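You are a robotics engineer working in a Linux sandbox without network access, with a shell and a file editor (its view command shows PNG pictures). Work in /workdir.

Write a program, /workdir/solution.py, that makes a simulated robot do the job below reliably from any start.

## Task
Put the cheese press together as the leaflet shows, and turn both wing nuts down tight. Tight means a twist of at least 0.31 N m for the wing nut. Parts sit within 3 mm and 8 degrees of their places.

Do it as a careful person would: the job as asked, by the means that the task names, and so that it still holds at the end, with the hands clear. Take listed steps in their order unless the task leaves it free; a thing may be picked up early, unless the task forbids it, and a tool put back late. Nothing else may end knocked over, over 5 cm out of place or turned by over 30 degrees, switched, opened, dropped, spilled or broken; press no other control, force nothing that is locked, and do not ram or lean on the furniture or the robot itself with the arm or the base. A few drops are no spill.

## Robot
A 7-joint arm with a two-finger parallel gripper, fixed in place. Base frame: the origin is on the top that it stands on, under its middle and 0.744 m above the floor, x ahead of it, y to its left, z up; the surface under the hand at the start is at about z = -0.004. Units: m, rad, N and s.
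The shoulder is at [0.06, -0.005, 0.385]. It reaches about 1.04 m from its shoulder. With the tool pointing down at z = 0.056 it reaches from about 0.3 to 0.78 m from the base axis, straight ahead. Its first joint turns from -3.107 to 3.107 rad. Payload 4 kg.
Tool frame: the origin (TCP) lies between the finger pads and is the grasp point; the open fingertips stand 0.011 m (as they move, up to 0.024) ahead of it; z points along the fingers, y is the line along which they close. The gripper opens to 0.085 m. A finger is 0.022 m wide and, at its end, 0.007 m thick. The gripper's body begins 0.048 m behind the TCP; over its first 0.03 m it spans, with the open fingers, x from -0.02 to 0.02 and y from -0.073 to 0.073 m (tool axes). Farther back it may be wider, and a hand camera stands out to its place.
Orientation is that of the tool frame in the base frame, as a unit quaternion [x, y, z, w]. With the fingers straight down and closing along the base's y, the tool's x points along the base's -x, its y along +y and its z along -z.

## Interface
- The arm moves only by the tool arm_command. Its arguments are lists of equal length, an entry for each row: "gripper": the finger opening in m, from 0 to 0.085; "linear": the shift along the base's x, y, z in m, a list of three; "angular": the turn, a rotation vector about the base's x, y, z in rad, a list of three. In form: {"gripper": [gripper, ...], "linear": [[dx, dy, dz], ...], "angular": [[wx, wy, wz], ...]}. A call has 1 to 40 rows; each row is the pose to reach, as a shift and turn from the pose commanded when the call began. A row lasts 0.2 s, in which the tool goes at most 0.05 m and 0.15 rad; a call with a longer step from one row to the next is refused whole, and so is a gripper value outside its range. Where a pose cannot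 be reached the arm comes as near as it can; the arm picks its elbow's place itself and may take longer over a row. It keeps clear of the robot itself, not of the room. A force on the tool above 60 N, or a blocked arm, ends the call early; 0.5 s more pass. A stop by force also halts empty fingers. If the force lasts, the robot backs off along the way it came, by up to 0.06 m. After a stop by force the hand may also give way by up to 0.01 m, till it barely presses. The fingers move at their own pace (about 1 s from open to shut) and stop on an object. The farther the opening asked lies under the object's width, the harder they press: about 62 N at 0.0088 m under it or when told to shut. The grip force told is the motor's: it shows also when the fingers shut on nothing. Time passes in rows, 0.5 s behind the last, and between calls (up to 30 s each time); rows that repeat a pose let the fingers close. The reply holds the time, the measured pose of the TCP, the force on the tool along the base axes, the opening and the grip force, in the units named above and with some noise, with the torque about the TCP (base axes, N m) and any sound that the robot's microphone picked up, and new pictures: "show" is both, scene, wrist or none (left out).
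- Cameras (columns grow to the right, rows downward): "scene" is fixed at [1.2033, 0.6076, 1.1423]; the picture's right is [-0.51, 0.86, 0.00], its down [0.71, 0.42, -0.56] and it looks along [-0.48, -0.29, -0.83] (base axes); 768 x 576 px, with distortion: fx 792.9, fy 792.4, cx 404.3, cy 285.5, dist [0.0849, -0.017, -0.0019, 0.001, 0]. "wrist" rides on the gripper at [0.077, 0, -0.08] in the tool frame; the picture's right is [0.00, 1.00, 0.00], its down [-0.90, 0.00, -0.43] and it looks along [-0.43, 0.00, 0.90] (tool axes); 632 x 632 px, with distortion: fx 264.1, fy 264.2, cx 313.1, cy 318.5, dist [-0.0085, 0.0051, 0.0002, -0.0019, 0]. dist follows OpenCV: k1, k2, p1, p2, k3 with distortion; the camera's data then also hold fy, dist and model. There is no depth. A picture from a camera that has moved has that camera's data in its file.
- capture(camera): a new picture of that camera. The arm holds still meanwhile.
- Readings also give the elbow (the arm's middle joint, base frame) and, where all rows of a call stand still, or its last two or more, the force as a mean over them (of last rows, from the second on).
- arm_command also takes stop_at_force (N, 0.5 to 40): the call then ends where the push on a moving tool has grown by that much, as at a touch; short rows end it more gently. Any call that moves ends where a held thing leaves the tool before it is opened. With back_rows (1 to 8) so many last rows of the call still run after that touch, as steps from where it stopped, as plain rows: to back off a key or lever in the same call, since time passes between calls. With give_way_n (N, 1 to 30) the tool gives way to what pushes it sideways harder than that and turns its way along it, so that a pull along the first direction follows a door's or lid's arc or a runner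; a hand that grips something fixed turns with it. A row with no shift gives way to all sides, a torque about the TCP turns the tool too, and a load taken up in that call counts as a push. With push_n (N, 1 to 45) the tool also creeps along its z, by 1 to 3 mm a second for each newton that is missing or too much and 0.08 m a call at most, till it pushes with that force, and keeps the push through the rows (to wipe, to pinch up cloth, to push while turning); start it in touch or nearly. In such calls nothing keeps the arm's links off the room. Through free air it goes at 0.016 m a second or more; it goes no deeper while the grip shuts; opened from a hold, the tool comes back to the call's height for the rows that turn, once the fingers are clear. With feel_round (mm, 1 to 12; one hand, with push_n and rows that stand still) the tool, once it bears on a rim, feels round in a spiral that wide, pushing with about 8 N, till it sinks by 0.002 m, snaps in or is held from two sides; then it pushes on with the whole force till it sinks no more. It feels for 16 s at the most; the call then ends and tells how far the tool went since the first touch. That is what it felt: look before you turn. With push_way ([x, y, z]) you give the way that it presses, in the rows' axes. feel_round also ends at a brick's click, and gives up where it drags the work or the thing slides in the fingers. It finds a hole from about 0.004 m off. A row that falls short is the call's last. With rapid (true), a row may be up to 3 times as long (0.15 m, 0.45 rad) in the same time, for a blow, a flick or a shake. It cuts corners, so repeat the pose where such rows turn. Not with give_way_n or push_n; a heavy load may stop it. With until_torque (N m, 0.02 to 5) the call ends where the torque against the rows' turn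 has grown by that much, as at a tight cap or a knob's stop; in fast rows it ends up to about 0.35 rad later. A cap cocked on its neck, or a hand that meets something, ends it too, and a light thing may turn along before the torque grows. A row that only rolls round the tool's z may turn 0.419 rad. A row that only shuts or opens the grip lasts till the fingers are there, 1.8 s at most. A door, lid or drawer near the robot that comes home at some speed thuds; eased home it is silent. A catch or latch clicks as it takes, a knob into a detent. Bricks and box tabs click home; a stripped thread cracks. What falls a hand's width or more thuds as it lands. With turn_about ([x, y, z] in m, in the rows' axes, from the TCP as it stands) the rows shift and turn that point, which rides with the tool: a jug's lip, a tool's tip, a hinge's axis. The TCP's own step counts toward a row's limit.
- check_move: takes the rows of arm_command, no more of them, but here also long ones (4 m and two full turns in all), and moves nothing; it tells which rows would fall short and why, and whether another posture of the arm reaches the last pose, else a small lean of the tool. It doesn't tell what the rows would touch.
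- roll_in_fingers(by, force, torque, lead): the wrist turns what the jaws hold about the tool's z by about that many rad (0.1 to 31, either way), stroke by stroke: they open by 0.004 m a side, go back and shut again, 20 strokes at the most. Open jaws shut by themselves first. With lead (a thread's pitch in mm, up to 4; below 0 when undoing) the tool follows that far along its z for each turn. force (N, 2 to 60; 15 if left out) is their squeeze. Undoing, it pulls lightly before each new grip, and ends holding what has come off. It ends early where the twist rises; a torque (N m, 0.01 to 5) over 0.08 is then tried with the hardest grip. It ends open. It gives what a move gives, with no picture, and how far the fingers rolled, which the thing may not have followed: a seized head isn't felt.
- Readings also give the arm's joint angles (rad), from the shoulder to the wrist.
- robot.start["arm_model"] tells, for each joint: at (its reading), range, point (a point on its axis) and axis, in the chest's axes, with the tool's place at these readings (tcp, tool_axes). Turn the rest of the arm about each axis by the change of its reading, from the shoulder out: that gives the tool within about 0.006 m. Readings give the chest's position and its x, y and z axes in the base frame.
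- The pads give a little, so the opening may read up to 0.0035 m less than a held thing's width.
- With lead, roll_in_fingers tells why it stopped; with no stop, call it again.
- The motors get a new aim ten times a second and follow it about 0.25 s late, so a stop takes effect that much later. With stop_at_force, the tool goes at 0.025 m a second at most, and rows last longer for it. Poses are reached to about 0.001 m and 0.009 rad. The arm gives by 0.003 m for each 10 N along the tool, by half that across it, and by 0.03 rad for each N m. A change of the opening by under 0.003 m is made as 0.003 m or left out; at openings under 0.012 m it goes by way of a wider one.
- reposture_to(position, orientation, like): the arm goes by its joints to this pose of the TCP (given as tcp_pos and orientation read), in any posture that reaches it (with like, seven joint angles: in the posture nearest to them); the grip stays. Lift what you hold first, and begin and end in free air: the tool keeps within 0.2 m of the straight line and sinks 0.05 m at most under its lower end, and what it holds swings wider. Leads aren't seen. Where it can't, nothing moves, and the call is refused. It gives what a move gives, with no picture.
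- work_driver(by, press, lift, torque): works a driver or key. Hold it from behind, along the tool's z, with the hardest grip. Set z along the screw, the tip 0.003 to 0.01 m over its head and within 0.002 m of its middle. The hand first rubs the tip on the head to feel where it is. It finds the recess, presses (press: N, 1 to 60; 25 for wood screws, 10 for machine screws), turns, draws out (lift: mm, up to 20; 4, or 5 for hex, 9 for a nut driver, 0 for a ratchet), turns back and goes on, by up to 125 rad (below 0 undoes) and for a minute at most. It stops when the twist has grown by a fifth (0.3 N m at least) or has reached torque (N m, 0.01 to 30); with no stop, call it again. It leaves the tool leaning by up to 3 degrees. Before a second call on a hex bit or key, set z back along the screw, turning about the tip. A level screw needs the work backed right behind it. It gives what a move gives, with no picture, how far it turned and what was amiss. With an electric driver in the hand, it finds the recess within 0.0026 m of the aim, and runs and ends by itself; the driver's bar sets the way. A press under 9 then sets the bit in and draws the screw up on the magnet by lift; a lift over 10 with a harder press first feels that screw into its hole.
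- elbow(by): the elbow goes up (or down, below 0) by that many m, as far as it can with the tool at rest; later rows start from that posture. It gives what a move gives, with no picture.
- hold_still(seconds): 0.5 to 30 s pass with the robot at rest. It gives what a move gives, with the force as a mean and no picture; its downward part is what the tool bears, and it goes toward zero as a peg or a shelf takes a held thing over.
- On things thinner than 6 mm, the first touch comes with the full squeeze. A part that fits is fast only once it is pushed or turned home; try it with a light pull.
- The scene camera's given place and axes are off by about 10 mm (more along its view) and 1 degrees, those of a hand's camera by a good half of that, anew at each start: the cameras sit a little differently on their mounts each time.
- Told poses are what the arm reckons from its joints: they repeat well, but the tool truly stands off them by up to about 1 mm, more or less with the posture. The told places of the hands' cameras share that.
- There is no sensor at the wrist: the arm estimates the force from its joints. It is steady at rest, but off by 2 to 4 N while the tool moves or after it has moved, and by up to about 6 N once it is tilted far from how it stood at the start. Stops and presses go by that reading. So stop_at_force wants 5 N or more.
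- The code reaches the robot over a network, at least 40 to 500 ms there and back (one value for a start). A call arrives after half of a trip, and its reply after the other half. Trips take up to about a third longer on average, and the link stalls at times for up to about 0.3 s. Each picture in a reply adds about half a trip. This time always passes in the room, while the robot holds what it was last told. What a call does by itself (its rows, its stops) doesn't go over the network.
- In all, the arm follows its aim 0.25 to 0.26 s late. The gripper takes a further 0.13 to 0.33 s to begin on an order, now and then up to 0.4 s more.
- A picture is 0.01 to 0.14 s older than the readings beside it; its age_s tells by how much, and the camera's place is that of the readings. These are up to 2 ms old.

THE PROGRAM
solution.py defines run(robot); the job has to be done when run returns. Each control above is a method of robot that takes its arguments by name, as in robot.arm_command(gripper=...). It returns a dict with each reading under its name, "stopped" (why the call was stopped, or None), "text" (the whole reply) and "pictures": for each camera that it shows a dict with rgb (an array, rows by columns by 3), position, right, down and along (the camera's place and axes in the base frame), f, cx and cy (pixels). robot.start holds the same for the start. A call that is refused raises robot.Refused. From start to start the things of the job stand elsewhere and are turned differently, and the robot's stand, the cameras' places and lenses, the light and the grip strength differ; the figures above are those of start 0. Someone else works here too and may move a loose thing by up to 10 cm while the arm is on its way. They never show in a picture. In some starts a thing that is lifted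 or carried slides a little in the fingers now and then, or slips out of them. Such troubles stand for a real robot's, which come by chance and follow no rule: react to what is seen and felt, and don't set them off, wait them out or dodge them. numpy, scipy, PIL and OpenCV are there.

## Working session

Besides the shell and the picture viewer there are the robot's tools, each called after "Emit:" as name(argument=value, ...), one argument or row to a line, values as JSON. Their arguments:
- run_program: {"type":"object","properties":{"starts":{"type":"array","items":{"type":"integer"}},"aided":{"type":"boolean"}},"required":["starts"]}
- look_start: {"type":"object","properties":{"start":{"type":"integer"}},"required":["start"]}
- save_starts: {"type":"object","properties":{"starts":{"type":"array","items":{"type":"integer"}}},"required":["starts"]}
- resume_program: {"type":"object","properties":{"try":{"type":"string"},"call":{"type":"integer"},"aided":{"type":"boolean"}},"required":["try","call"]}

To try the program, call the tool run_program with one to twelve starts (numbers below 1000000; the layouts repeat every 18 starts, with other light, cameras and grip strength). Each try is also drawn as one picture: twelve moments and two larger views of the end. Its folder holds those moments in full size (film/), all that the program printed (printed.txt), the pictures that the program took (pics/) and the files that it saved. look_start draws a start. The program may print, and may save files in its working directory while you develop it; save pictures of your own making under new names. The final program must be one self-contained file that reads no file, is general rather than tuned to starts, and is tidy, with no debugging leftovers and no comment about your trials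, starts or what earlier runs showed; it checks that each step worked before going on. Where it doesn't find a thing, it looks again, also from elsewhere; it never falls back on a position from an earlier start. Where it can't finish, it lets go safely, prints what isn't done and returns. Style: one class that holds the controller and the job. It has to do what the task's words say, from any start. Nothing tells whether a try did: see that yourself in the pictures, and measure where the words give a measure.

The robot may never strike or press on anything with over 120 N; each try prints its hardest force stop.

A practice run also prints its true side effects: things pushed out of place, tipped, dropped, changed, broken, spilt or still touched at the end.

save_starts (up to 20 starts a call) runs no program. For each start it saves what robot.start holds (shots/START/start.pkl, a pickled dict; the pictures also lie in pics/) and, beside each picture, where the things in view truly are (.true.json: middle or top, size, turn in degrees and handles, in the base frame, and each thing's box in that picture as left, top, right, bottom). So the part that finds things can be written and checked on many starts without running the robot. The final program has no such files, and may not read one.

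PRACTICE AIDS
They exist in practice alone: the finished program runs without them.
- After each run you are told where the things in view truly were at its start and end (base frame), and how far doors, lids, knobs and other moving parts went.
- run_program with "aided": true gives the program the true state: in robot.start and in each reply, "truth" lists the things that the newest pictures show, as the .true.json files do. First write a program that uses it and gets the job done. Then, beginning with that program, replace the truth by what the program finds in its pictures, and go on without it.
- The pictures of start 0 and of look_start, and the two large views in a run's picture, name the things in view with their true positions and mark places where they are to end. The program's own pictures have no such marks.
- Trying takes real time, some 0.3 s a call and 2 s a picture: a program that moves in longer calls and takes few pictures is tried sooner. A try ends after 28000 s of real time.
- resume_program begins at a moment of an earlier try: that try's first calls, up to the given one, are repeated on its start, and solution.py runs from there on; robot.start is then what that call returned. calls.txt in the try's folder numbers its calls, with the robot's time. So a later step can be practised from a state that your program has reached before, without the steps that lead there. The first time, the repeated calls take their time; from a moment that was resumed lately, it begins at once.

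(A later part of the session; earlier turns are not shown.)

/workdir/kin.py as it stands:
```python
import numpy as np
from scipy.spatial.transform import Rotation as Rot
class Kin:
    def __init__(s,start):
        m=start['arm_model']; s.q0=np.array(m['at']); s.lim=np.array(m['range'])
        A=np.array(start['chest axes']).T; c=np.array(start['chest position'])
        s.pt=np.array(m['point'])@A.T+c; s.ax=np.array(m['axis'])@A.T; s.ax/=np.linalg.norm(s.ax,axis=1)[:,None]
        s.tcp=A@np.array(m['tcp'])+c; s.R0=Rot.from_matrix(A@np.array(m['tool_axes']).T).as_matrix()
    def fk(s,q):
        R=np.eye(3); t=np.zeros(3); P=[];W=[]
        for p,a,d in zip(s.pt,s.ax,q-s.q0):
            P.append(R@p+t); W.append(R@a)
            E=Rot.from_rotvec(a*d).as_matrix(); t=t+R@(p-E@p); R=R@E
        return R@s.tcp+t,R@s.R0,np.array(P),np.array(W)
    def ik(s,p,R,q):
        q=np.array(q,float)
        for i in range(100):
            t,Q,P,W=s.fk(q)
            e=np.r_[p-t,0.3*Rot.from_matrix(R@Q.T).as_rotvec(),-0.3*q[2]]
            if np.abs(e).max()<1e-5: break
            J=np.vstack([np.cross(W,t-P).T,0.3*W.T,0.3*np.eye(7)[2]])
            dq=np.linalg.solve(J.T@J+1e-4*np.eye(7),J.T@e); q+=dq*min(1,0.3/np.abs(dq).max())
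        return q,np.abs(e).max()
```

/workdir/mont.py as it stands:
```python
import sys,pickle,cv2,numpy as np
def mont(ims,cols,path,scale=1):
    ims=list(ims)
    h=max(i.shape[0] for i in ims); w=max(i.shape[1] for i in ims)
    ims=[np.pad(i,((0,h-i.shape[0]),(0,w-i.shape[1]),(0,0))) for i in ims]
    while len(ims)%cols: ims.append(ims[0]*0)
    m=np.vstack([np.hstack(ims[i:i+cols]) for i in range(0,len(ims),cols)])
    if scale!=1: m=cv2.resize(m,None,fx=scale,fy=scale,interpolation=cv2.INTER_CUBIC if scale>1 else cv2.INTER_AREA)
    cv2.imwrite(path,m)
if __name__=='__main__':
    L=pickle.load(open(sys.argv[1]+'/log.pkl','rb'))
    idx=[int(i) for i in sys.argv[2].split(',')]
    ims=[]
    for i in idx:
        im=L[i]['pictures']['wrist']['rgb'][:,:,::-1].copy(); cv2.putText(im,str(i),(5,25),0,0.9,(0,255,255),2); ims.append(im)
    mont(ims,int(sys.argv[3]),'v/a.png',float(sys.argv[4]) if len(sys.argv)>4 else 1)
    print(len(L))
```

```bash
cd /workdir; python3 -c "
import pickle,cv2,numpy as np
from mont import mont
ims=[]
for s in [0,1,2,3,4,5,6,7,9,10,12,17]:
    d=pickle.load(open(f'shots/{s}/start.pkl','rb'))
    im=d['pictures']['wrist']['rgb'][:,:,::-1].copy()
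    cv2.putText(im,str(s),(10,40),0,1.4,(0,0,255),3)
    for x in (214,418): cv2.line(im,(x,370),(x,400),(0,0,255),1)
    cv2.line(im,(200,384),(430,384),(0,0,255),1)
    ims.append(im)
mont(ims,4,'v/a.png',0.75)
"
```

```text
(no output)
```

View /workdir/v/a.png

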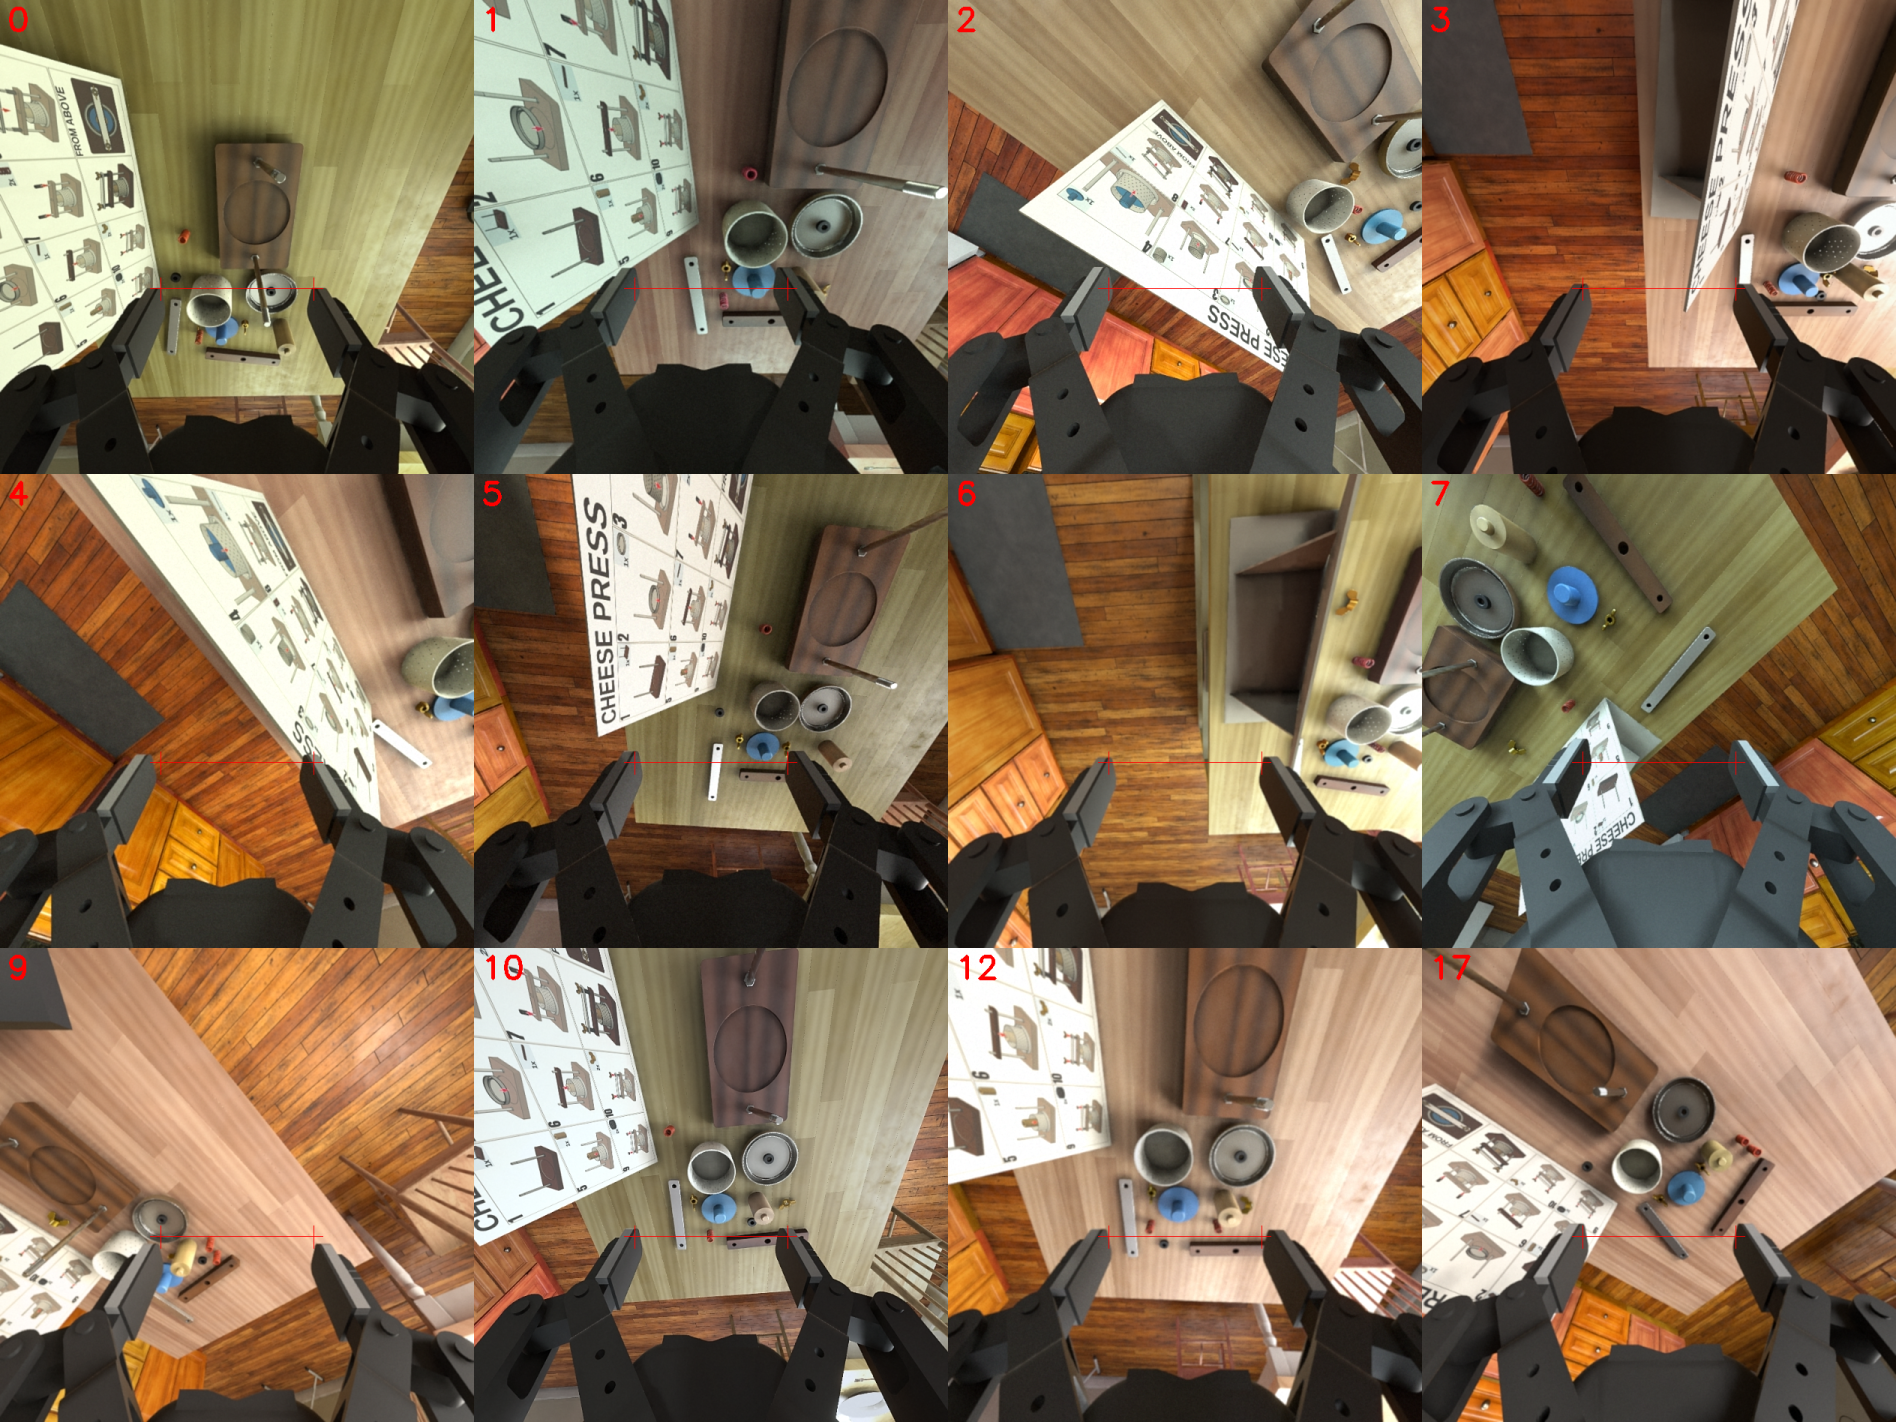

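```bash
cd /workdir; cat > cal.py <<'EOF'
import pickle,numpy as np,cv2,sys,time,itertools
from scipy.spatial.transform import Rotation as Rot
from scipy.optimize import least_squares
np.set_printoptions(precision=4,suppress=True,linewidth=160)
class V:
    def __init__(s,w):
        s.rgb=w['rgb']; s.K=np.array([[w['f'],0,w['cx']],[0,w['fy'],w['cy']],[0,0,1.]]); s.D=np.array(w['dist'],float)
        s.p0=np.array(w['position'],float); s.R0=Rot.from_matrix(np.array([w['right'],w['down'],w['along']]).T).as_matrix()
        s.set(np.zeros(6))
    def set(s,x):
        s.R=s.R0@Rot.from_rotvec(x[3:]).as_matrix(); s.p=s.p0+s.R0@x[:3]
    def rays(s,uv):
        n=cv2.undistortPoints(np.asarray(uv,float).reshape(-1,1,2),s.K,s.D).reshape(-1,2)
        n=np.c_[n,np.ones(len(n))]; return n/np.linalg.norm(n,axis=1)[:,None]
    def proj(s,P):
        c=(np.asarray(P)-s.p)@s.R; z=np.maximum(c[...,2],1e-3); x=c[...,0]/z; y=c[...,1]/z
        k1,k2,p1,p2,k3=s.D; r2=np.minimum(x*x+y*y,6); a=1+r2*(k1+r2*(k2+r2*k3))
        return np.stack([s.K[0,0]*(x*a+2*p1*x*y+p2*(r2+2*x*x))+s.K[0,2],s.K[1,1]*(y*a+p1*(r2+2*y*y)+2*p2*x*y)+s.K[1,2]],-1)
    def onplane(s,uv,z):
        d=s.rays(uv)@s.R.T; return s.p+d*((z-s.p[2])/d[:,2])[:,None]
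def feats(v):
    # level view
    ppm=v.K[0,0]/v.p[2]; n=900
    c=v.onplane([[316,230]],0)[0]
    g=(np.arange(n)-n/2)/ppm; X,Y=np.meshgrid(c[0]+g,c[1]-g); P=np.dstack([X,Y,0*X])
    uv=v.proj(P).astype(np.float32)
    im=cv2.remap(cv2.cvtColor(v.rgb,cv2.COLOR_RGB2GRAY),uv[...,0],uv[...,1],cv2.INTER_CUBIC)
    m=((uv[...,0]>6)&(uv[...,0]<626)&(uv[...,1]>6)&(uv[...,1]<345)).astype(np.uint8)
    k,d=cv2.SIFT_create(1500,contrastThreshold=0.015,enable_precise_upscale=True).detectAndCompute(im,m)
    xy=np.array([q.pt for q in k]); P=np.c_[c[0]+(xy[:,0]-n/2)/ppm,c[1]-(xy[:,1]-n/2)/ppm,np.zeros(len(xy))]
    r=(P-v.p)@v.R; v.f=r/np.linalg.norm(r,axis=1)[:,None]; v.d=d
def calibrate(vs,verbose=True):
    for v in vs: v.set(np.zeros(6)); feats(v)
    pairs=[]
    bf=cv2.BFMatcher()
    for a,b in itertools.combinations(vs,2):
        if np.linalg.norm(a.p0-b.p0)<0.02: continue
        m=[x for x,y in bf.knnMatch(a.d,b.d,k=2) if x.distance<0.75*y.distance]
        if len(m)>5: pairs.append((a,b,a.f[[x.queryIdx for x in m]],b.f[[x.trainIdx for x in m]]))
    def res(x,split=False):
        for v in vs: v.set(x)
        o=[]
        for a,b,fa,fb in pairs:
            da=fa@a.R.T; db=fb@b.R.T; t=b.p-a.p
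            na=np.cross(t,da); nb=np.cross(t,db)
            o.append(264*np.sum(na*db,1)/np.sqrt(np.sum(na*na,1)+np.sum(nb*nb,1)))
        return o if split else np.concatenate(o)
    x=np.zeros(6)
    for fs in (5,1.5,0.4):
        r=least_squares(res,x,loss='cauchy',f_scale=fs,x_scale=0.01); x=r.x
    e=res(x)
    if verbose: print(x[:3]*1000,np.degrees(x[3:]),len(e),(np.abs(e)<1).mean(),np.median(np.abs(e)))
    return x,pairs,res
if __name__=='__main__':
    L=pickle.load(open(sys.argv[1]+'/log.pkl','rb'))
    vs=[V(r['pictures']['wrist']) for r in L]
    for idx in (range(len(vs)),range(0,8),range(8,len(vs)),range(0,len(vs),2),range(1,len(vs),2)):
        t=time.time(); x,pairs,res=calibrate([vs[i] for i in idx]); print(time.time()-t)
EOF
python3 cal.py runs/003_start0
```

```text
[-1.1427 -6.4978 -1.0016] [-0.0787  0.3563 -0.0226] 7474 0.36245651592186245 6.624384696927671
5.3266565799713135
[-0.72   -6.6552 -1.9378] [-0.1085  0.2738 -0.1031] 1018 0.3182711198428291 8.31666939587766
1.242790699005127
[-0.5733 -5.861  -3.77  ] [-0.1144  0.3133 -0.017 ] 2602 0.4200614911606457 3.174453315353086
2.2323219776153564
[-0.6176 -6.0099 -1.3322] [-0.026   0.2876 -0.0129] 1541 0.20506164828033743 23.323065093598366
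2.1125473976135254
[-1.0759 -6.4558 -0.3515] [-0.0288  0.3541 -0.0436] 2166 0.518005540166205 0.8351255234313477
1.7018375396728516
```

```bash
cd /workdir; cat > lib.py <<'EOF'
import numpy as np, cv2, json, pickle, time
from scipy.spatial.transform import Rotation as Rot
from kin import Kin
np.set_printoptions(precision=4,suppress=True,linewidth=160)
CAM=np.array([0.076,0,-0.081])
def Rz(a): return Rot.from_euler('z',a).as_matrix()
def Ry(a): return Rot.from_euler('y',a).as_matrix()
def Rx(a): return Rot.from_euler('x',a).as_matrix()
def wrap(a): return (a+np.pi)%(2*np.pi)-np.pi
def down(yaw):
    """tool down; yaw: direction from TCP to the camera"""
    return Rz(yaw)@np.diag([1.,-1,-1])
class Arm:
    def __init__(s,robot):
        s.r=robot; s.g=0.085; s.K=Kin(robot.start); s.take(robot.start)
    def take(s,r):
        s.last=r; s.p=np.array(r['tcp_pos'],float); s.R=Rot.from_quat(r['orientation']).as_matrix(); s.q=np.array(r['joint angles'])
        if r['stopped']: print('  STOP',r['stopped'])
        for k in r:
            if k.startswith('out of'): print('  SHORT',r[k])
        return r
    def az(s,p): return np.arctan2(p[1],p[0]-0.06)
    def go(s,p=None,R=None,g=None,v=0.04,w=0.13,hold=0,**kw):
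        p=s.p if p is None else np.array(p,float); R=s.R if R is None else R; g=s.g if g is None else g
        for it in range(4):
            d=p-s.p; q=Rot.from_matrix(R@s.R.T).as_quat(); psi=wrap(2*np.arctan2(q[2],q[3]))
            j7=s.q[6]+psi-wrap(s.az(p)-s.az(s.p)); psi+=wrap(j7)-j7
            rest=Rot.from_matrix(R@s.R.T@Rz(-psi)).as_rotvec()
            ww=0.4 if np.linalg.norm(d)<0.002 and np.linalg.norm(rest)<0.005 and False else w
            n=max(1,int(np.ceil(max(np.linalg.norm(d)/v,(abs(psi)+np.linalg.norm(rest))/ww))))
            m=min(n,40-hold); fr=[(i+1)/n for i in range(m)]+[m/n]*hold
            k=dict(kw)
            if m<n: k.pop('show',None)
            ang=[(Rot.from_rotvec(rest*f)*Rot.from_euler('z',psi*f)).as_rotvec().tolist() for f in fr]
            s.g=g
            r=s.take(s.r.arm_command(gripper=[g]*len(fr),linear=[(d*f).tolist() for f in fr],angular=ang,**k))
            if m==n or r['stopped']: return r
    def rel(s,d,v=0.04,g=None,hold=0,**kw):
        d=np.array(d,float); g=s.g if g is None else g; s.g=g
        n=max(1,int(np.ceil(np.linalg.norm(d)/v))); fr=[(i+1)/n for i in range(n)]+[1]*hold
        return s.take(s.r.arm_command(gripper=[g]*len(fr),linear=[(d*f).tolist() for f in fr],angular=[[0,0,0]]*len(fr),**kw))
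    def grip(s,g,**kw):
        return s.rel([0,0,0],g=g,hold=2,**kw)
    def say(s,t=''):
        r=s.last; print(t,'t',r['time'],'p',s.p,'F',r.get('mean force',r['contact_force']),'T',r['torque'],'w',r['width'],r['grip_force'],'q',np.round(s.q,2),[ (k,r[k]) for k in r if k not in STD])
STD=['stopped', 'text', 'time', 'tcp_pos', 'orientation', 'contact_force', 'mean force', 'torque', 'width', 'grip_force', 'joint angles', 'elbow', "joints allow a turn about the tool's z of", 'chest position', 'chest axes', 'truth', 'pictures']
class Rec:
    """wraps robot; keeps every reply that has pictures"""
    def __init__(s,robot):
        s._r=robot; s.start=robot.start; s.Refused=robot.Refused; s.log=[]
    def __getattr__(s,n):
        f=getattr(s._r,n)
        def g(**k):
            r=f(**k)
            if isinstance(r,dict) and r.get('pictures'): s.log.append(r)
            return r
        return g
    def dump(s):
        pickle.dump([s.start]+s.log,open('log.pkl','wb'))
def find(r,name): return [o for o in r['truth'] if o['name']==name]
EOF
cat > solution.py <<'EOF'
import sys,os; sys.path.insert(0,'/workdir')
from lib import *
def run(robot):
    robot=Rec(robot)
    a=Arm(robot); T=robot.start
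    a.go([a.p[0],a.p[1],0.34]); a.say()
    st=np.array(find(T,'cheese press stand')[0]['centre']); pan=np.array(find(T,'whey pan')[0]['centre'])
    c=np.r_[pan[:2]-[0.04,0.05],0.30]; az=a.az(c)
    q,e=a.K.ik(c,down(az),[az,0.6,0,1.5,0,1.0,0]); print(q,e)
    a.take(robot.reposture_to(position=c.tolist(),orientation=Rot.from_matrix(down(az)).as_quat().tolist(),like=q.tolist())); a.say('rep')
    for y in (0,1.2,2.4,-1.2,-2.4):
        a.go(c,down(az+y),hold=2,show='wrist'); a.say()
    for d,R in [([0.08,0,0],down(az)),([-0.08,0,0],down(az)@Ry(0.0)),([0,0.1,0],down(az)),([0,0,0],down(az)@Ry(0.45)),([0,0,0],down(az)@Ry(-0.45)),([0,0,0],down(az)@Rx(0.45)),([0,0,0],down(az)@Rx(-0.45))]:
        a.go(c+d,R,hold=2,show='wrist'); a.say()
    a.go(c,down(az))
    for n in find(T,'wing nut'):
        p=np.array(n['centre'])
        a.go([p[0],p[1],0.12],down(az+2.6),g=0.085)
        for y in (2.6,1.3,-1.5):
            R=down(az+y); a.go(np.r_[p[:2],0.10]-R@[0.02,0,0],R,hold=2,show='wrist'); a.say()
    a.go([0.6,0.3,0.15],down(az),g=0.0)
    a.go([0.6,0.3,0.035],hold=3,show='wrist'); a.say('above')
    a.rel([0,0,-0.03],v=0.002,stop_at_force=6); a.say('touch')
    a.take(robot.hold_still(seconds=1)); a.say('still')
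    for i in range(3):
        a.rel([0,0,-0.001],hold=3); a.say('press')
    for i in range(7):
        a.rel([0,0,0.001],hold=3); a.say('back')
    a.go([0.6,0.3,0.26])
    for s in (-1,1):
        for y in (1.57,0.3):
            R=down(az+y); a.go([st[0]+s*0.088,st[1],0.235],R,g=0.085,hold=2,show='wrist'); a.say()
    robot.dump()
EOF
```

```text
(no output)
```

Emit:
run_program(
  starts=[8],
  aided=true,
)

```text
start 8: the program ran to its end; ended at 115 s after 42 calls; force stops 0; side effects: none; picture: runs/004_start8/film.png
truly, at the start (base frame, m): cheese press stand middle [0.382, 0.117, 0.098], turned -175.0 degrees; whey pan middle [0.577, 0.178, 0.006], turned -175.0 degrees; cheese mould middle [0.582, 0.049, 0.031], turned 6.0 degrees; follower disc middle [0.707, 0.069, 0.022], turned -175.0 degrees; pusher block middle [0.468, -0.026, 0.039], turned 8.0 degrees; pressure bar middle [0.803, 0.119, 0.006], turned 98.0 degrees; top bar middle [0.768, -0.035, 0.002], turned 11.0 degrees; coil spring middle [0.763, 0.114, 0.016], turned 95.0 degrees; thrust collar middle [0.74, 0.175, 0.001], turned 99.0 degrees; coil spring middle [0.747, 0.012, 0.016], turned -85.0 degrees; thrust collar middle [0.577, 0.178, 0.005], turned 95.0 degrees; wing nut middle [0.729, 0.241, 0.004], turned -109.0 degrees; wing nut middle [0.687, 0.164, 0.004], turned 29.0 degrees; cheese press leaflet middle [0.384, -0.186, 0.125], turned -180.0 degrees
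truly, at the end (base frame, m): cheese press stand middle [0.382, 0.117, 0.098], turned -175.0 degrees; whey pan middle [0.577, 0.178, 0.006], turned -175.0 degrees; cheese mould middle [0.582, 0.049, 0.031], turned 6.0 degrees; follower disc middle [0.707, 0.069, 0.022], turned -175.0 degrees; pusher block middle [0.468, -0.026, 0.039], turned 8.0 degrees; pressure bar middle [0.803, 0.119, 0.006], turned 98.0 degrees; top bar middle [0.768, -0.035, 0.002], turned 11.0 degrees; coil spring middle [0.763, 0.114, 0.016], turned 95.0 degrees; thrust collar middle [0.74, 0.175, 0.001], turned 99.0 degrees; coil spring middle [0.747, 0.012, 0.016], turned -85.0 degrees; thrust collar middle [0.577, 0.178, 0.005], turned 95.0 degrees; wing nut middle [0.729, 0.241, 0.004], turned -109.0 degrees; wing nut middle [0.687, 0.164, 0.004], turned 29.0 degrees; cheese press leaflet middle [0.384, -0.186, 0.125], turned -180.0 degrees
anded pose now lies on the row's line, as far along as the tool got
touch t 83.6 p [0.5996 0.2999 0.0208] F [-0.2, 0.3, 0.8] T [-0.12, -0.05, -0.01] w 0.0 56.0 q [ 0.42  1.19 -0.18  1.14  0.22  0.83 -0.38] [('stopped in row 9', "the force on the tool changed by as much as was asked; the commanded pose now lies on the row's line, as far along as the tool got")]
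still t 85.2 p [0.5997 0.2999 0.0208] F [-0.01, 0.32, 0.5] T [-0.11, -0.05, -0.01] w 0.0 56.2 q [ 0.42  1.19 -0.18  1.14  0.22  0.83 -0.38] []
press t 86.6 p [0.5996 0.2999 0.0208] F [-0.7, -0.07, 2.55] T [-0.12, -0.06, 0.0] w 0.0 56.0 q [ 0.42  1.19 -0.18  1.14  0.22  0.83 -0.38] []
press t 88.0 p [0.5996 0.2999 0.0208] F [-1.47, -0.52, 4.46] T [-0.12, -0.06, -0.02] w 0.0 56.4 q [ 0.42  1.19 -0.18  1.14  0.22  0.83 -0.38] []
press t 89.4 p [0.5996 0.2999 0.0208] F [-2.2, -0.95, 6.14] T [-0.13, -0.05, -0.02] w 0.0 55.9 q [ 0.42  1.19 -0.18  1.14  0.22  0.83 -0.38] []
back t 90.8 p [0.5996 0.2999 0.0208] F [-1.44, -0.51, 4.43] T [-0.12, -0.07, -0.01] w 0.0 56.5 q [ 0.42  1.19 -0.18  1.14  0.22  0.83 -0.38] []
back t 92.2 p [0.5997 0.2999 0.0208] F [-0.72, -0.08, 2.81] T [-0.11, -0.06, -0.02] w 0.0 56.4 q [ 0.42  1.19 -0.18  1.14  0.22  0.83 -0.38] []
back t 93.5 p [0.5996 0.2998 0.0208] F [0.03, 0.33, 0.81] T [-0.1, -0.05, 0.0] w 0.0 55.9 q [ 0.42  1.19 -0.18  1.14  0.22  0.83 -0.38] []
back t 94.9 p [0.6005 0.3004 0.022 ] F [-0.16, 0.2, 0.17] T [-0.07, -0.15, -0.1] w 0.0 55.8 q [ 0.42  1.19 -0.18  1.14  0.22  0.83 -0.38] []
back t 96.3 p [0.6003 0.3002 0.023 ] F [0.05, 0.31, -0.16] T [-0.14, -0.19, -0.1] w 0.0 56.1 q [ 0.42  1.19 -0.18  1.14  0.22  0.83 -0.38] []
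back t 97.7 p [0.6003 0.3003 0.0239] F [-0.09, 0.11, -0.87] T [-0.12, -0.09, -0.12] w 0.0 55.8 q [ 0.42  1.19 -0.18  1.14  0.22  0.84 -0.38] []
back t 99.1 p [0.6005 0.3004 0.0249] F [-0.34, 0.23, -0.86] T [-0.22, -0.21, -0.13] w 0.0 55.9 q [ 0.42  1.18 -0.18  1.14  0.22  0.84 -0.38] []
 t 106.0 p [0.2939 0.1175 0.2355] F [0.65, 0.59, -1.8] T [-0.03, 0.0, -0.14] w 0.0849 0.1 q [-0.19  0.27 -0.77  2.31  0.31  0.66  1.02] []
 t 109.0 p [0.2942 0.1164 0.2355] F [1.14, 0.82, -0.48] T [-0.18, 0.09, -0.04] w 0.0849 0.1 q [ 0.06  0.22 -0.46  2.31  0.15  0.64 -0.06] []
 t 112.1 p [0.47   0.117  0.2347] F [-1.21, 1.42, -0.85] T [-0.31, -0.41, -0.06] w 0.0849 0.1 q [-0.2   0.59 -0.7   1.82  0.47  0.9   1.12] []
 t 115.1 p [0.4702 0.117  0.2353] F [-0.59, 0.69, -1.12] T [-0.12, -0.3, -0.03] w 0.0849 0.1 q [ 0.03  0.52 -0.34  1.82  0.22  0.85  0.08] []
```

```bash
cd /workdir; head -26 runs/004_start8/printed.txt | cut -c1-220; python3 - <<'EOF'
from cal import *
from mont import mont
L=pickle.load(open('runs/004_start8/log.pkl','rb'))
vs=[V(r['pictures']['wrist']) for r in L]
for idx in (range(1,13),range(1,9),[1,3,5,6,7,9,10],[2,4,8,11,12,6],range(13,len(vs))):
    x,pairs,res=calibrate([vs[i] for i in idx])
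x,pairs,res=calibrate(vs[1:13])
M=np.zeros((13,13))
for (a,b,fa,fb),e in zip(pairs,res(x,True)):
    k=np.abs(e)<2
    if k.sum()>5: M[vs.index(a),vs.index(b)]=np.median(e[k]); M[vs.index(b),vs.index(a)]=k.sum()
print(np.round(M,2)[1:,1:])
ims=[]
for i in range(13,19):
    n=[o for o in L[0]['truth'] if o['name']=='wing nut'][(i-13)//3]
    vs[i].set(x); u=vs[i].proj(np.array(n['centre'])).astype(int)
    ims.append(cv2.resize(vs[i].rgb[u[1]-50:u[1]+50,u[0]-50:u[0]+50,::-1],None,fx=5,fy=5,interpolation=cv2.INTER_CUBIC))
mont(ims,3,'v/a.png')
EOF
```

```text
 t 1.0 p [ 0.4053 -0.2908  0.3408] F [0.1, 1.9, -0.4] T [-0.37, -0.13, -0.14] w 0.0851 0.0 q [-0.53  0.4   0.24  1.58 -0.1   1.17 -2.34] []
[0.26   0.5275 0.     1.5006 0.     1.1134 0.0024] 5.05168025510816e-06
rep t 8.5 p [0.5368 0.1288 0.2993] F [1.8, 0.0, -0.8] T [-0.05, 0.11, -0.15] w 0.0851 0.0 q [ 0.25  0.53 -0.02  1.5   0.01  1.12 -0.01] []
 t 9.7 p [0.5375 0.1274 0.3009] F [0.68, 1.26, -0.61] T [-0.25, -0.05, -0.1] w 0.0851 0.0 q [ 0.24  0.52 -0.02  1.5   0.    1.11  0.  ] []
 t 12.8 p [0.5369 0.1285 0.2998] F [-0.73, 0.52, -0.24] T [-0.11, -0.28, -0.01] w 0.0851 0.0 q [ 0.06  0.55 -0.32  1.5   0.18  1.12  1.05] []
 t 15.8 p [0.5366 0.1272 0.3   ] F [0.02, 0.97, -1.2] T [-0.23, -0.16, -0.01] w 0.0851 0.1 q [-0.12  0.61 -0.62  1.49  0.37  1.16  2.09] []
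 t 22.4 p [0.5375 0.1279 0.2998] F [0.44, 1.48, -1.87] T [-0.36, -0.07, -0.01] w 0.0851 0.1 q [ 0.42  0.53  0.26  1.51 -0.15  1.12 -1.06] []
 t 25.5 p [0.5368 0.1275 0.3002] F [0.8, 1.78, -1.56] T [-0.31, -0.05, -0.03] w 0.0851 0.0 q [ 0.62  0.57  0.59  1.52 -0.34  1.16 -2.11] []
 t 30.3 p [0.617  0.1285 0.3004] F [-0.38, 1.46, -0.77] T [-0.32, -0.2, -0.13] w 0.0851 0.0 q [ 0.22  0.7  -0.01  1.18  0.01  1.25  0.03] []
 t 32.4 p [0.4568 0.1279 0.2994] F [-0.07, 1.06, -0.82] T [-0.27, -0.19, 0.01] w 0.0851 0.0 q [ 0.28  0.37 -0.04  1.77  0.01  1.01 -0.06] []
 t 34.2 p [0.537  0.2292 0.3002] F [0.41, 0.85, -0.73] T [-0.13, -0.1, -0.15] w 0.0851 0.1 q [ 0.42  0.61 -0.04  1.36  0.03  1.18 -0.21] []
 t 36.0 p [0.5373 0.1266 0.3006] F [0.05, 0.38, -1.56] T [-0.05, -0.06, -0.09] w 0.0851 0.1 q [ 0.22  0.3  -0.05  2.    0.04  0.4  -0.04] []
 t 38.5 p [0.5363 0.1281 0.2999] F [0.41, 2.24, -0.03] T [-0.24, -0.07, 0.15] w 0.0851 0.2 q [ 0.25  0.87 -0.03  0.94  0.02  1.78 -0.02] []
 t 40.7 p [0.5379 0.1284 0.2998] F [-0.51, 1.74, 0.06] T [-0.2, -0.26, -0.1] w 0.0851 0.0 q [-0.14  0.62 -0.22  1.47 -0.34  1.19  0.37] []
 t 43.2 p [0.5368 0.1282 0.2998] F [0.51, 1.67, -0.67] T [-0.49, -0.02, -0.11] w 0.0851 0.1 q [ 0.6   0.6   0.12  1.49  0.4   1.19 -0.4 ] []
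 t 50.6 p [0.7483 0.236  0.1011] F [0.28, 0.64, -0.26] T [-0.18, -0.09, -0.06] w 0.0851 0.1 q [ 0.26  1.44 -0.53  0.3   0.53  1.44  2.45] []
 t 53.9 p [0.7293 0.2216 0.0996] F [-0.11, 1.1, -0.1] T [-0.1, -0.14, -0.07] w 0.0851 0.1 q [ 0.23  1.32 -0.38  0.55  0.38  1.31  1.12] []
 t 59.3 p [0.7223 0.2599 0.1003] F [0.55, 1.38, -1.34] T [-0.22, -0.03, -0.04] w 0.0851 0.0 q [ 0.38  1.32  0.04  0.52 -0.04  1.31 -1.6 ] []
 t 67.5 p [0.7064 0.1581 0.0994] F [0.88, 0.64, -0.99] T [-0.15, -0.12, -0.07] w 0.0851 0.0 q [ 0.01  1.26 -0.7   0.86  0.71  1.21  2.3 ] []
 t 70.8 p [0.6872 0.1439 0.1001] F [0.57, 1.06, -0.7] T [-0.23, 0.11, -0.03] w 0.0851 0.0 q [ 0.04  1.16 -0.47  1.01  0.5   1.08  1.07] []
 t 76.3 p [0.6801 0.1833 0.1002] F [-0.19, 1.05, 0.57] T [-0.16, -0.2, 0.0] w 0.0851 0.0 q [ 0.34  1.12  0.13  0.99 -0.14  1.05 -1.44] []
above t 81.1 p [0.5998 0.3    0.0342] F [-0.25, 1.14, -1.56] T [-0.15, -0.26, -0.03] w 0.0 56.3 q [ 0.42  1.17 -0.19  1.14  0.22  0.85 -0.38] []
  STOP stopped in row 9: the force on the tool changed by as much as was asked; the commanded pose now lies on the row's line, as far along as the tool got
touch t 83.6 p [0.5996 0.2999 0.0208] F [-0.2, 0.3, 0.8] T [-0.12, -0.05, -0.01] w 0.0 56.0 q [ 0.42  1.19 -0.18  1.14  0.22  0.83 -0.38] [('stopped in row 9', "the force on the tool changed by as much as was asked; the 
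still t 85.2 p [0.5997 0.2999 0.0208] F [-0.01, 0.32, 0.5] T [-0.11, -0.05, -0.01] w 0.0 56.2 q [ 0.42  1.19 -0.18  1.14  0.22  0.83 -0.38] []
press t 86.6 p [0.5996 0.2999 0.0208] F [-0.7, -0.07, 2.55] T [-0.12, -0.06, 0.0] w 0.0 56.0 q [ 0.42  1.19 -0.18  1.14  0.22  0.83 -0.38] []
[-7.3032 -7.0585  1.6157] [ 0.041  -0.0047 -0.204 ] 5082 0.6210153482880756 0.49448374846777293
[ -7.5664   2.925  -17.802 ] [ 0.1242  0.0576 -0.3089] 2189 0.613522156235724 0.5118944446070347
[-7.3839 -6.7182  1.6973] [ 0.0483  0.0186 -0.2217] 1560 0.6532051282051282 0.38162322663593706
[-6.8947 -6.9744  1.3213] [ 0.0452 -0.0803 -0.2245] 1108 0.605595667870036 0.6311162395250174
[ -7.2635  -0.7127 -10.8183] [ 0.1217  0.0079 -0.2532] 1177 0.2752761257434155 12.207519673564834
[-7.3032 -7.0585  1.6157] [ 0.041  -0.0047 -0.204 ] 5082 0.6210153482880756 0.49448374846777293
[[  0.    -0.04   0.28   0.01  -0.28   0.04   0.1    0.09  -0.11  -0.02   0.18   0.03]
 [ 48.     0.     0.06  -0.17  -0.21  -0.05  -0.04   0.19  -0.11  -0.11   0.04  -0.24]
 [ 51.    41.     0.     0.08   0.18   0.26   0.1    0.12   0.07   0.05   0.28   0.27]
 [ 53.    37.    55.     0.    -0.06   0.07   0.07  -0.04   0.03   0.15  -0.11  -0.  ]
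 [ 40.    36.    38.    50.     0.    -0.3   -0.23  -0.29  -0.28  -0.03  -0.23  -0.23]
 [120.    49.    21.    40.    16.     0.     0.08   0.09   0.04   0.01   0.07   0.07]
 [105.    49.   107.    57.    59.    38.     0.     0.04   0.12   0.03   0.15   0.13]
 [103.    51.    38.    28.    17.    70.    64.     0.     0.08   0.02   0.21   0.06]
 [ 62.    59.    29.    37.    25.    53.    20.    44.     0.    -0.04   0.1   -0.07]
 [ 94.    29.    38.    57.    33.    31.   118.    66.     7.     0.    -0.02  -0.16]
 [ 89.    44.    28.    50.    18.    46.    35.    56.    57.    53.     0.     0.18]
 [119.    49.    35.    44.    27.    49.    80.    90.    43.   108.    45.     0.  ]]
```

View /workdir/v/a.png

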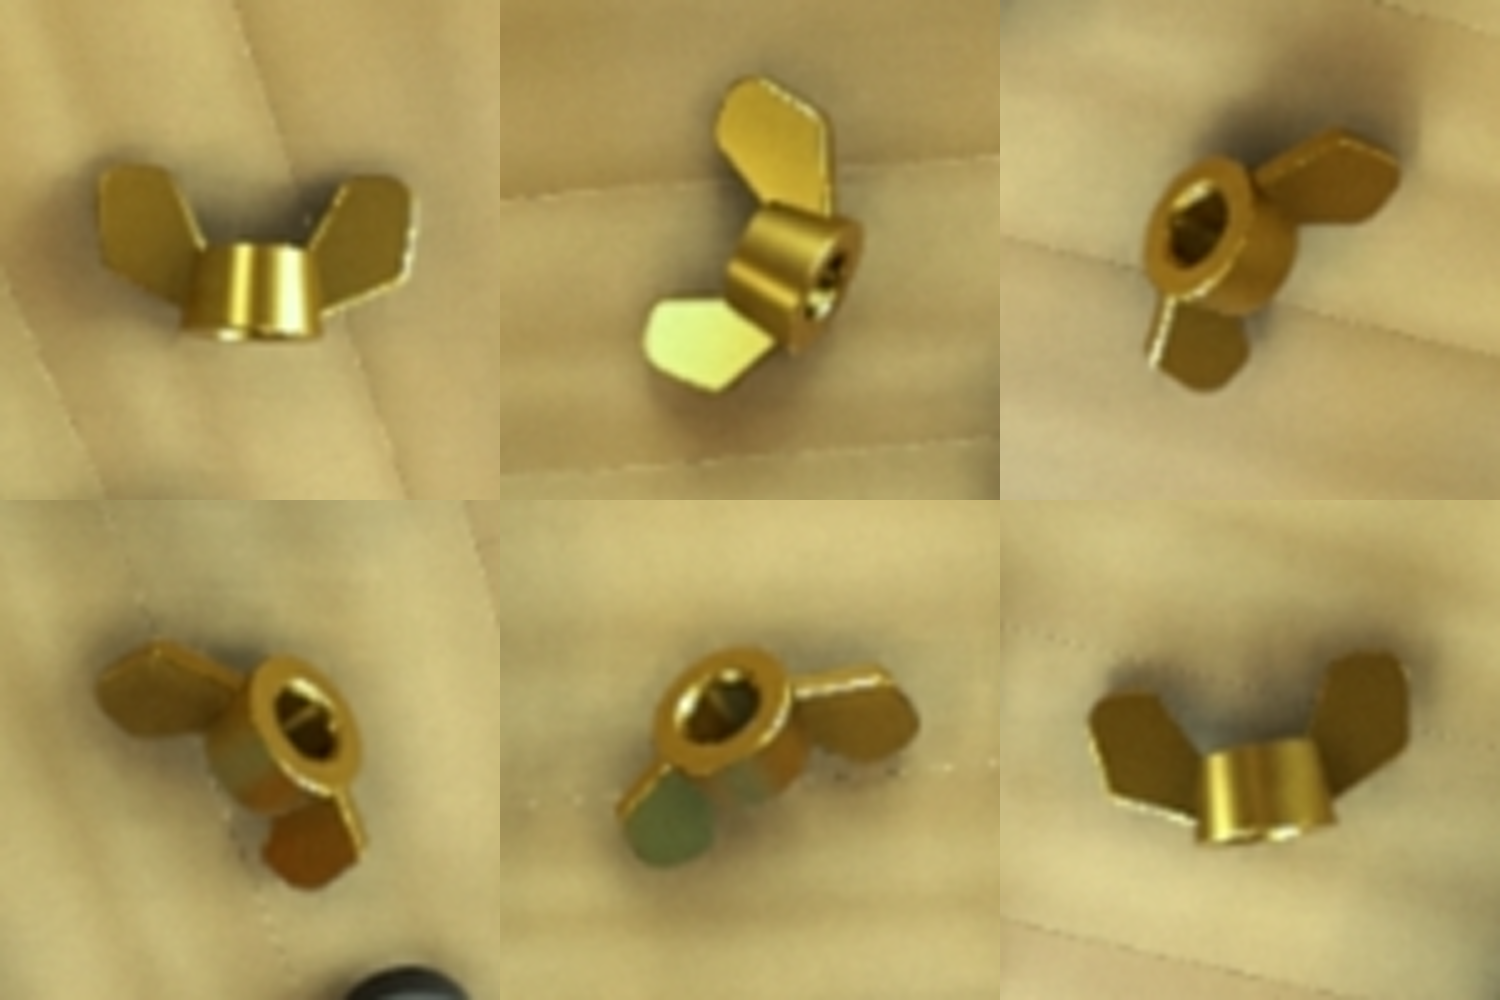

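```bash
cd /workdir; python3 - <<'EOF'
from cal import *
from mont import mont
L=pickle.load(open('runs/004_start8/log.pkl','rb'))
vs=[V(r['pictures']['wrist']) for r in L]
x=np.r_[np.array([-7.3,-7.06,1.6])/1000,np.radians([0.041,-0.005,-0.204])]
ims=[]
def crop(v,P,h=50,s=5):
    u=v.proj(np.array(P)).astype(int); im=np.pad(v.rgb,((h,h),(h,h),(0,0)))
    return cv2.resize(im[u[1]:u[1]+2*h,u[0]:u[0]+2*h,::-1],None,fx=s,fy=s,interpolation=cv2.INTER_CUBIC)
for v in vs: v.set(x)
for i,s in ((20,-1),(21,-1),(22,1),(23,1)):
    ims.append(crop(vs[i],[0.382+s*0.088,0.117+s*0.008,0.19],40,5.5))
ims.append(crop(vs[18],[0.577,0.178,0.01],110,2))
ims.append(crop(vs[17],[0.577,0.178,0.01],110,2))
ims.append(crop(vs[17],[0.763,0.114,0.02],55,4))
ims.append(crop(vs[16],[0.74,0.175,0.0],40,5.5))
mont(ims,4,'v/a.png')
EOF
```

```text
(no output)
```

View /workdir/v/a.png

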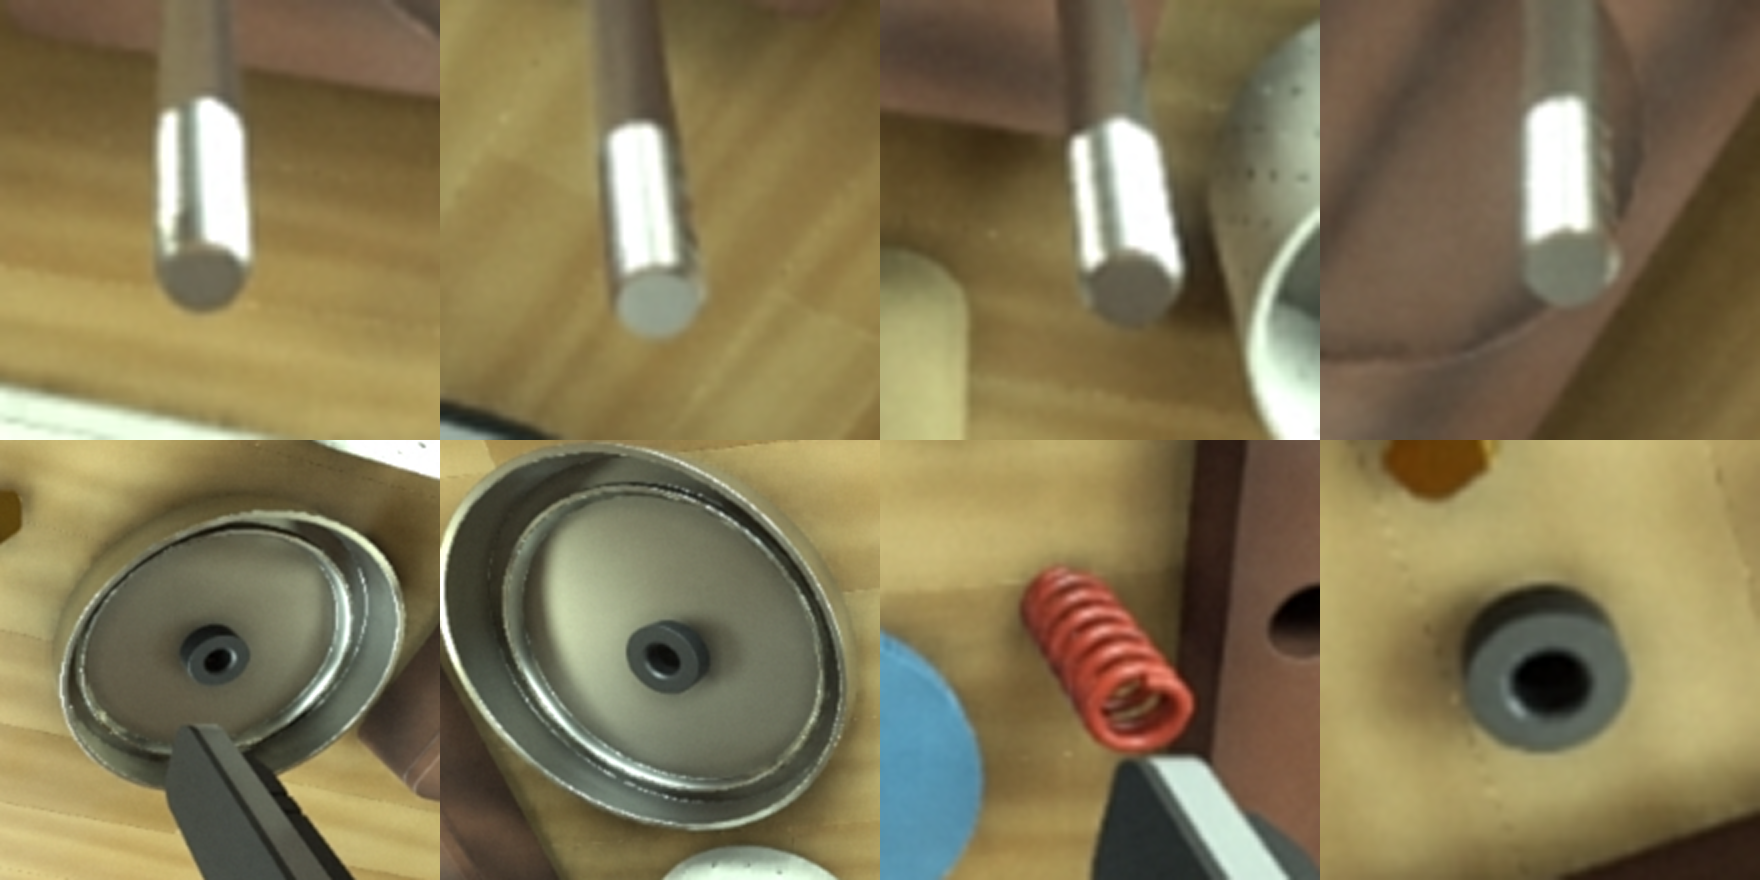

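```bash
cd /workdir; cat > solution.py <<'EOF'
import sys,os; sys.path.insert(0,'/workdir')
from lib import *
def run(robot):
    robot=Rec(robot)
    a=Arm(robot); T=robot.start
    a.go([a.p[0],a.p[1],0.34])
    st=np.array(find(T,'cheese press stand')[0]['centre']); pan=np.array(find(T,'whey pan')[0]['centre'])
    c=np.r_[pan[:2]-[0.04,0.05],0.30]; az=a.az(c)
    q,e=a.K.ik(c,down(az),[az,0.6,0,1.5,0,1.0,0])
    a.take(robot.reposture_to(position=c.tolist(),orientation=Rot.from_matrix(down(az)).as_quat().tolist(),like=q.tolist()))
    for y in (1.2,2.4,-1.2,-2.4):
        a.go(c,down(az+y),hold=2,show='wrist')
    for d,R in [([0.08,0,0],down(az)),([-0.08,0,0],down(az)@Ry(0.0)),([0,0,0],down(az)@Ry(0.45)),([0,0,0],down(az)@Ry(-0.45)),([0,0,0],down(az)@Rx(0.45)),([0,0,0],down(az)@Rx(-0.45))]:
        a.go(c+d,R,hold=2,show='wrist')
    for p,z,ys in [([0.40,0.03],0.24,(0,1.57,2.6,-1.57)),([0.60,0.08],0.11,(0.2,1.57,2.7)),([0.60,-0.03],0.11,(-1.5,0,1.5)),([0.72,0.10],0.115,(-0.7,0.9,2.7)),([0.72,-0.06],0.085,(-2.7,-1.3,0.2)),([0.76,0.02],0.085,(-0.3,1.5,-1.6))]:
        a.go([p[0],p[1],max(z,a.p[2])])
        for y in ys:
            a.go([p[0],p[1],z],down(y),hold=2,show='wrist')
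    robot.dump()
EOF
python3 -c "
import json
for o in json.load(open('shots/10/pics/000_scene.true.json'))['things']: print(o['name'],o['centre'],o['size'],o['yaw'])"
```

```text
cheese press stand [0.397, 0.02, 0.098] [0.237, 0.142, 0.201] -175.0
whey pan [0.591, 0.083, 0.007] [0.121, 0.121, 0.019] -175.0
cheese mould [0.602, -0.045, 0.031] [0.095, 0.095, 0.068] 4.0
follower disc [0.722, -0.025, 0.022] [0.087, 0.087, 0.05] -175.0
pusher block [0.7, 0.069, 0.04] [0.044, 0.044, 0.084] -94.0
pressure bar [0.818, 0.108, 0.006] [0.218, 0.032, 0.017] -83.0
top bar [0.748, -0.129, 0.002] [0.21, 0.025, 0.009] 2.0
coil spring [0.529, -0.13, 0.016] [0.018, 0.017, 0.038] -27.0
thrust collar [0.765, 0.063, 0.002] [0.023, 0.022, 0.009] 66.0
coil spring [0.797, -0.046, 0.016] [0.018, 0.017, 0.038] -109.0
thrust collar [0.591, 0.083, 0.005] [0.023, 0.022, 0.009] 95.0
wing nut [0.698, -0.087, 0.009] [0.044, 0.019, 0.023] 5.0
wing nut [0.71, 0.146, 0.004] [0.044, 0.019, 0.023] 120.0
cheese press leaflet [0.407, -0.28, 0.126] [0.408, 0.187, 0.258] -174.0
```

Emit:
run_program(
  starts=[10],
  aided=true,
)

```text
start 10: the program ran to its end; ended at 134 s after 38 calls; force stops 0; side effects: none; picture: runs/005_start10/film.png
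truly, at the start (base frame, m): cheese press stand middle [0.397, 0.02, 0.098], turned -175.0 degrees; whey pan middle [0.591, 0.083, 0.007], turned -175.0 degrees; cheese mould middle [0.602, -0.045, 0.031], turned 4.0 degrees; follower disc middle [0.722, -0.025, 0.022], turned -175.0 degrees; pusher block middle [0.7, 0.069, 0.04], turned -94.0 degrees; pressure bar middle [0.818, 0.108, 0.006], turned -83.0 degrees; top bar middle [0.748, -0.129, 0.002], turned 2.0 degrees; coil spring middle [0.529, -0.13, 0.016], turned -27.0 degrees; thrust collar middle [0.765, 0.063, 0.002], turned 66.0 degrees; coil spring middle [0.797, -0.046, 0.016], turned -109.0 degrees; thrust collar middle [0.591, 0.083, 0.005], turned 95.0 degrees; wing nut middle [0.698, -0.087, 0.009], turned 5.0 degrees; wing nut middle [0.71, 0.146, 0.004], turned 120.0 degrees; cheese press leaflet middle [0.407, -0.28, 0.126], turned -174.0 degrees
truly, at the end (base frame, m): cheese press stand middle [0.397, 0.02, 0.098], turned -175.0 degrees; whey pan middle [0.591, 0.083, 0.007], turned -175.0 degrees; cheese mould middle [0.602, -0.045, 0.031], turned 4.0 degrees; follower disc middle [0.722, -0.025, 0.022], turned -175.0 degrees; pusher block middle [0.7, 0.069, 0.04], turned -94.0 degrees; pressure bar middle [0.818, 0.108, 0.006], turned -83.0 degrees; top bar middle [0.748, -0.129, 0.002], turned 2.0 degrees; coil spring middle [0.529, -0.13, 0.016], turned -27.0 degrees; thrust collar middle [0.765, 0.063, 0.002], turned 66.0 degrees; coil spring middle [0.797, -0.046, 0.016], turned -109.0 degrees; thrust collar middle [0.591, 0.083, 0.005], turned 95.0 degrees; wing nut middle [0.698, -0.087, 0.009], turned 5.0 degrees; wing nut middle [0.71, 0.146, 0.004], turned 120.0 degrees
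```

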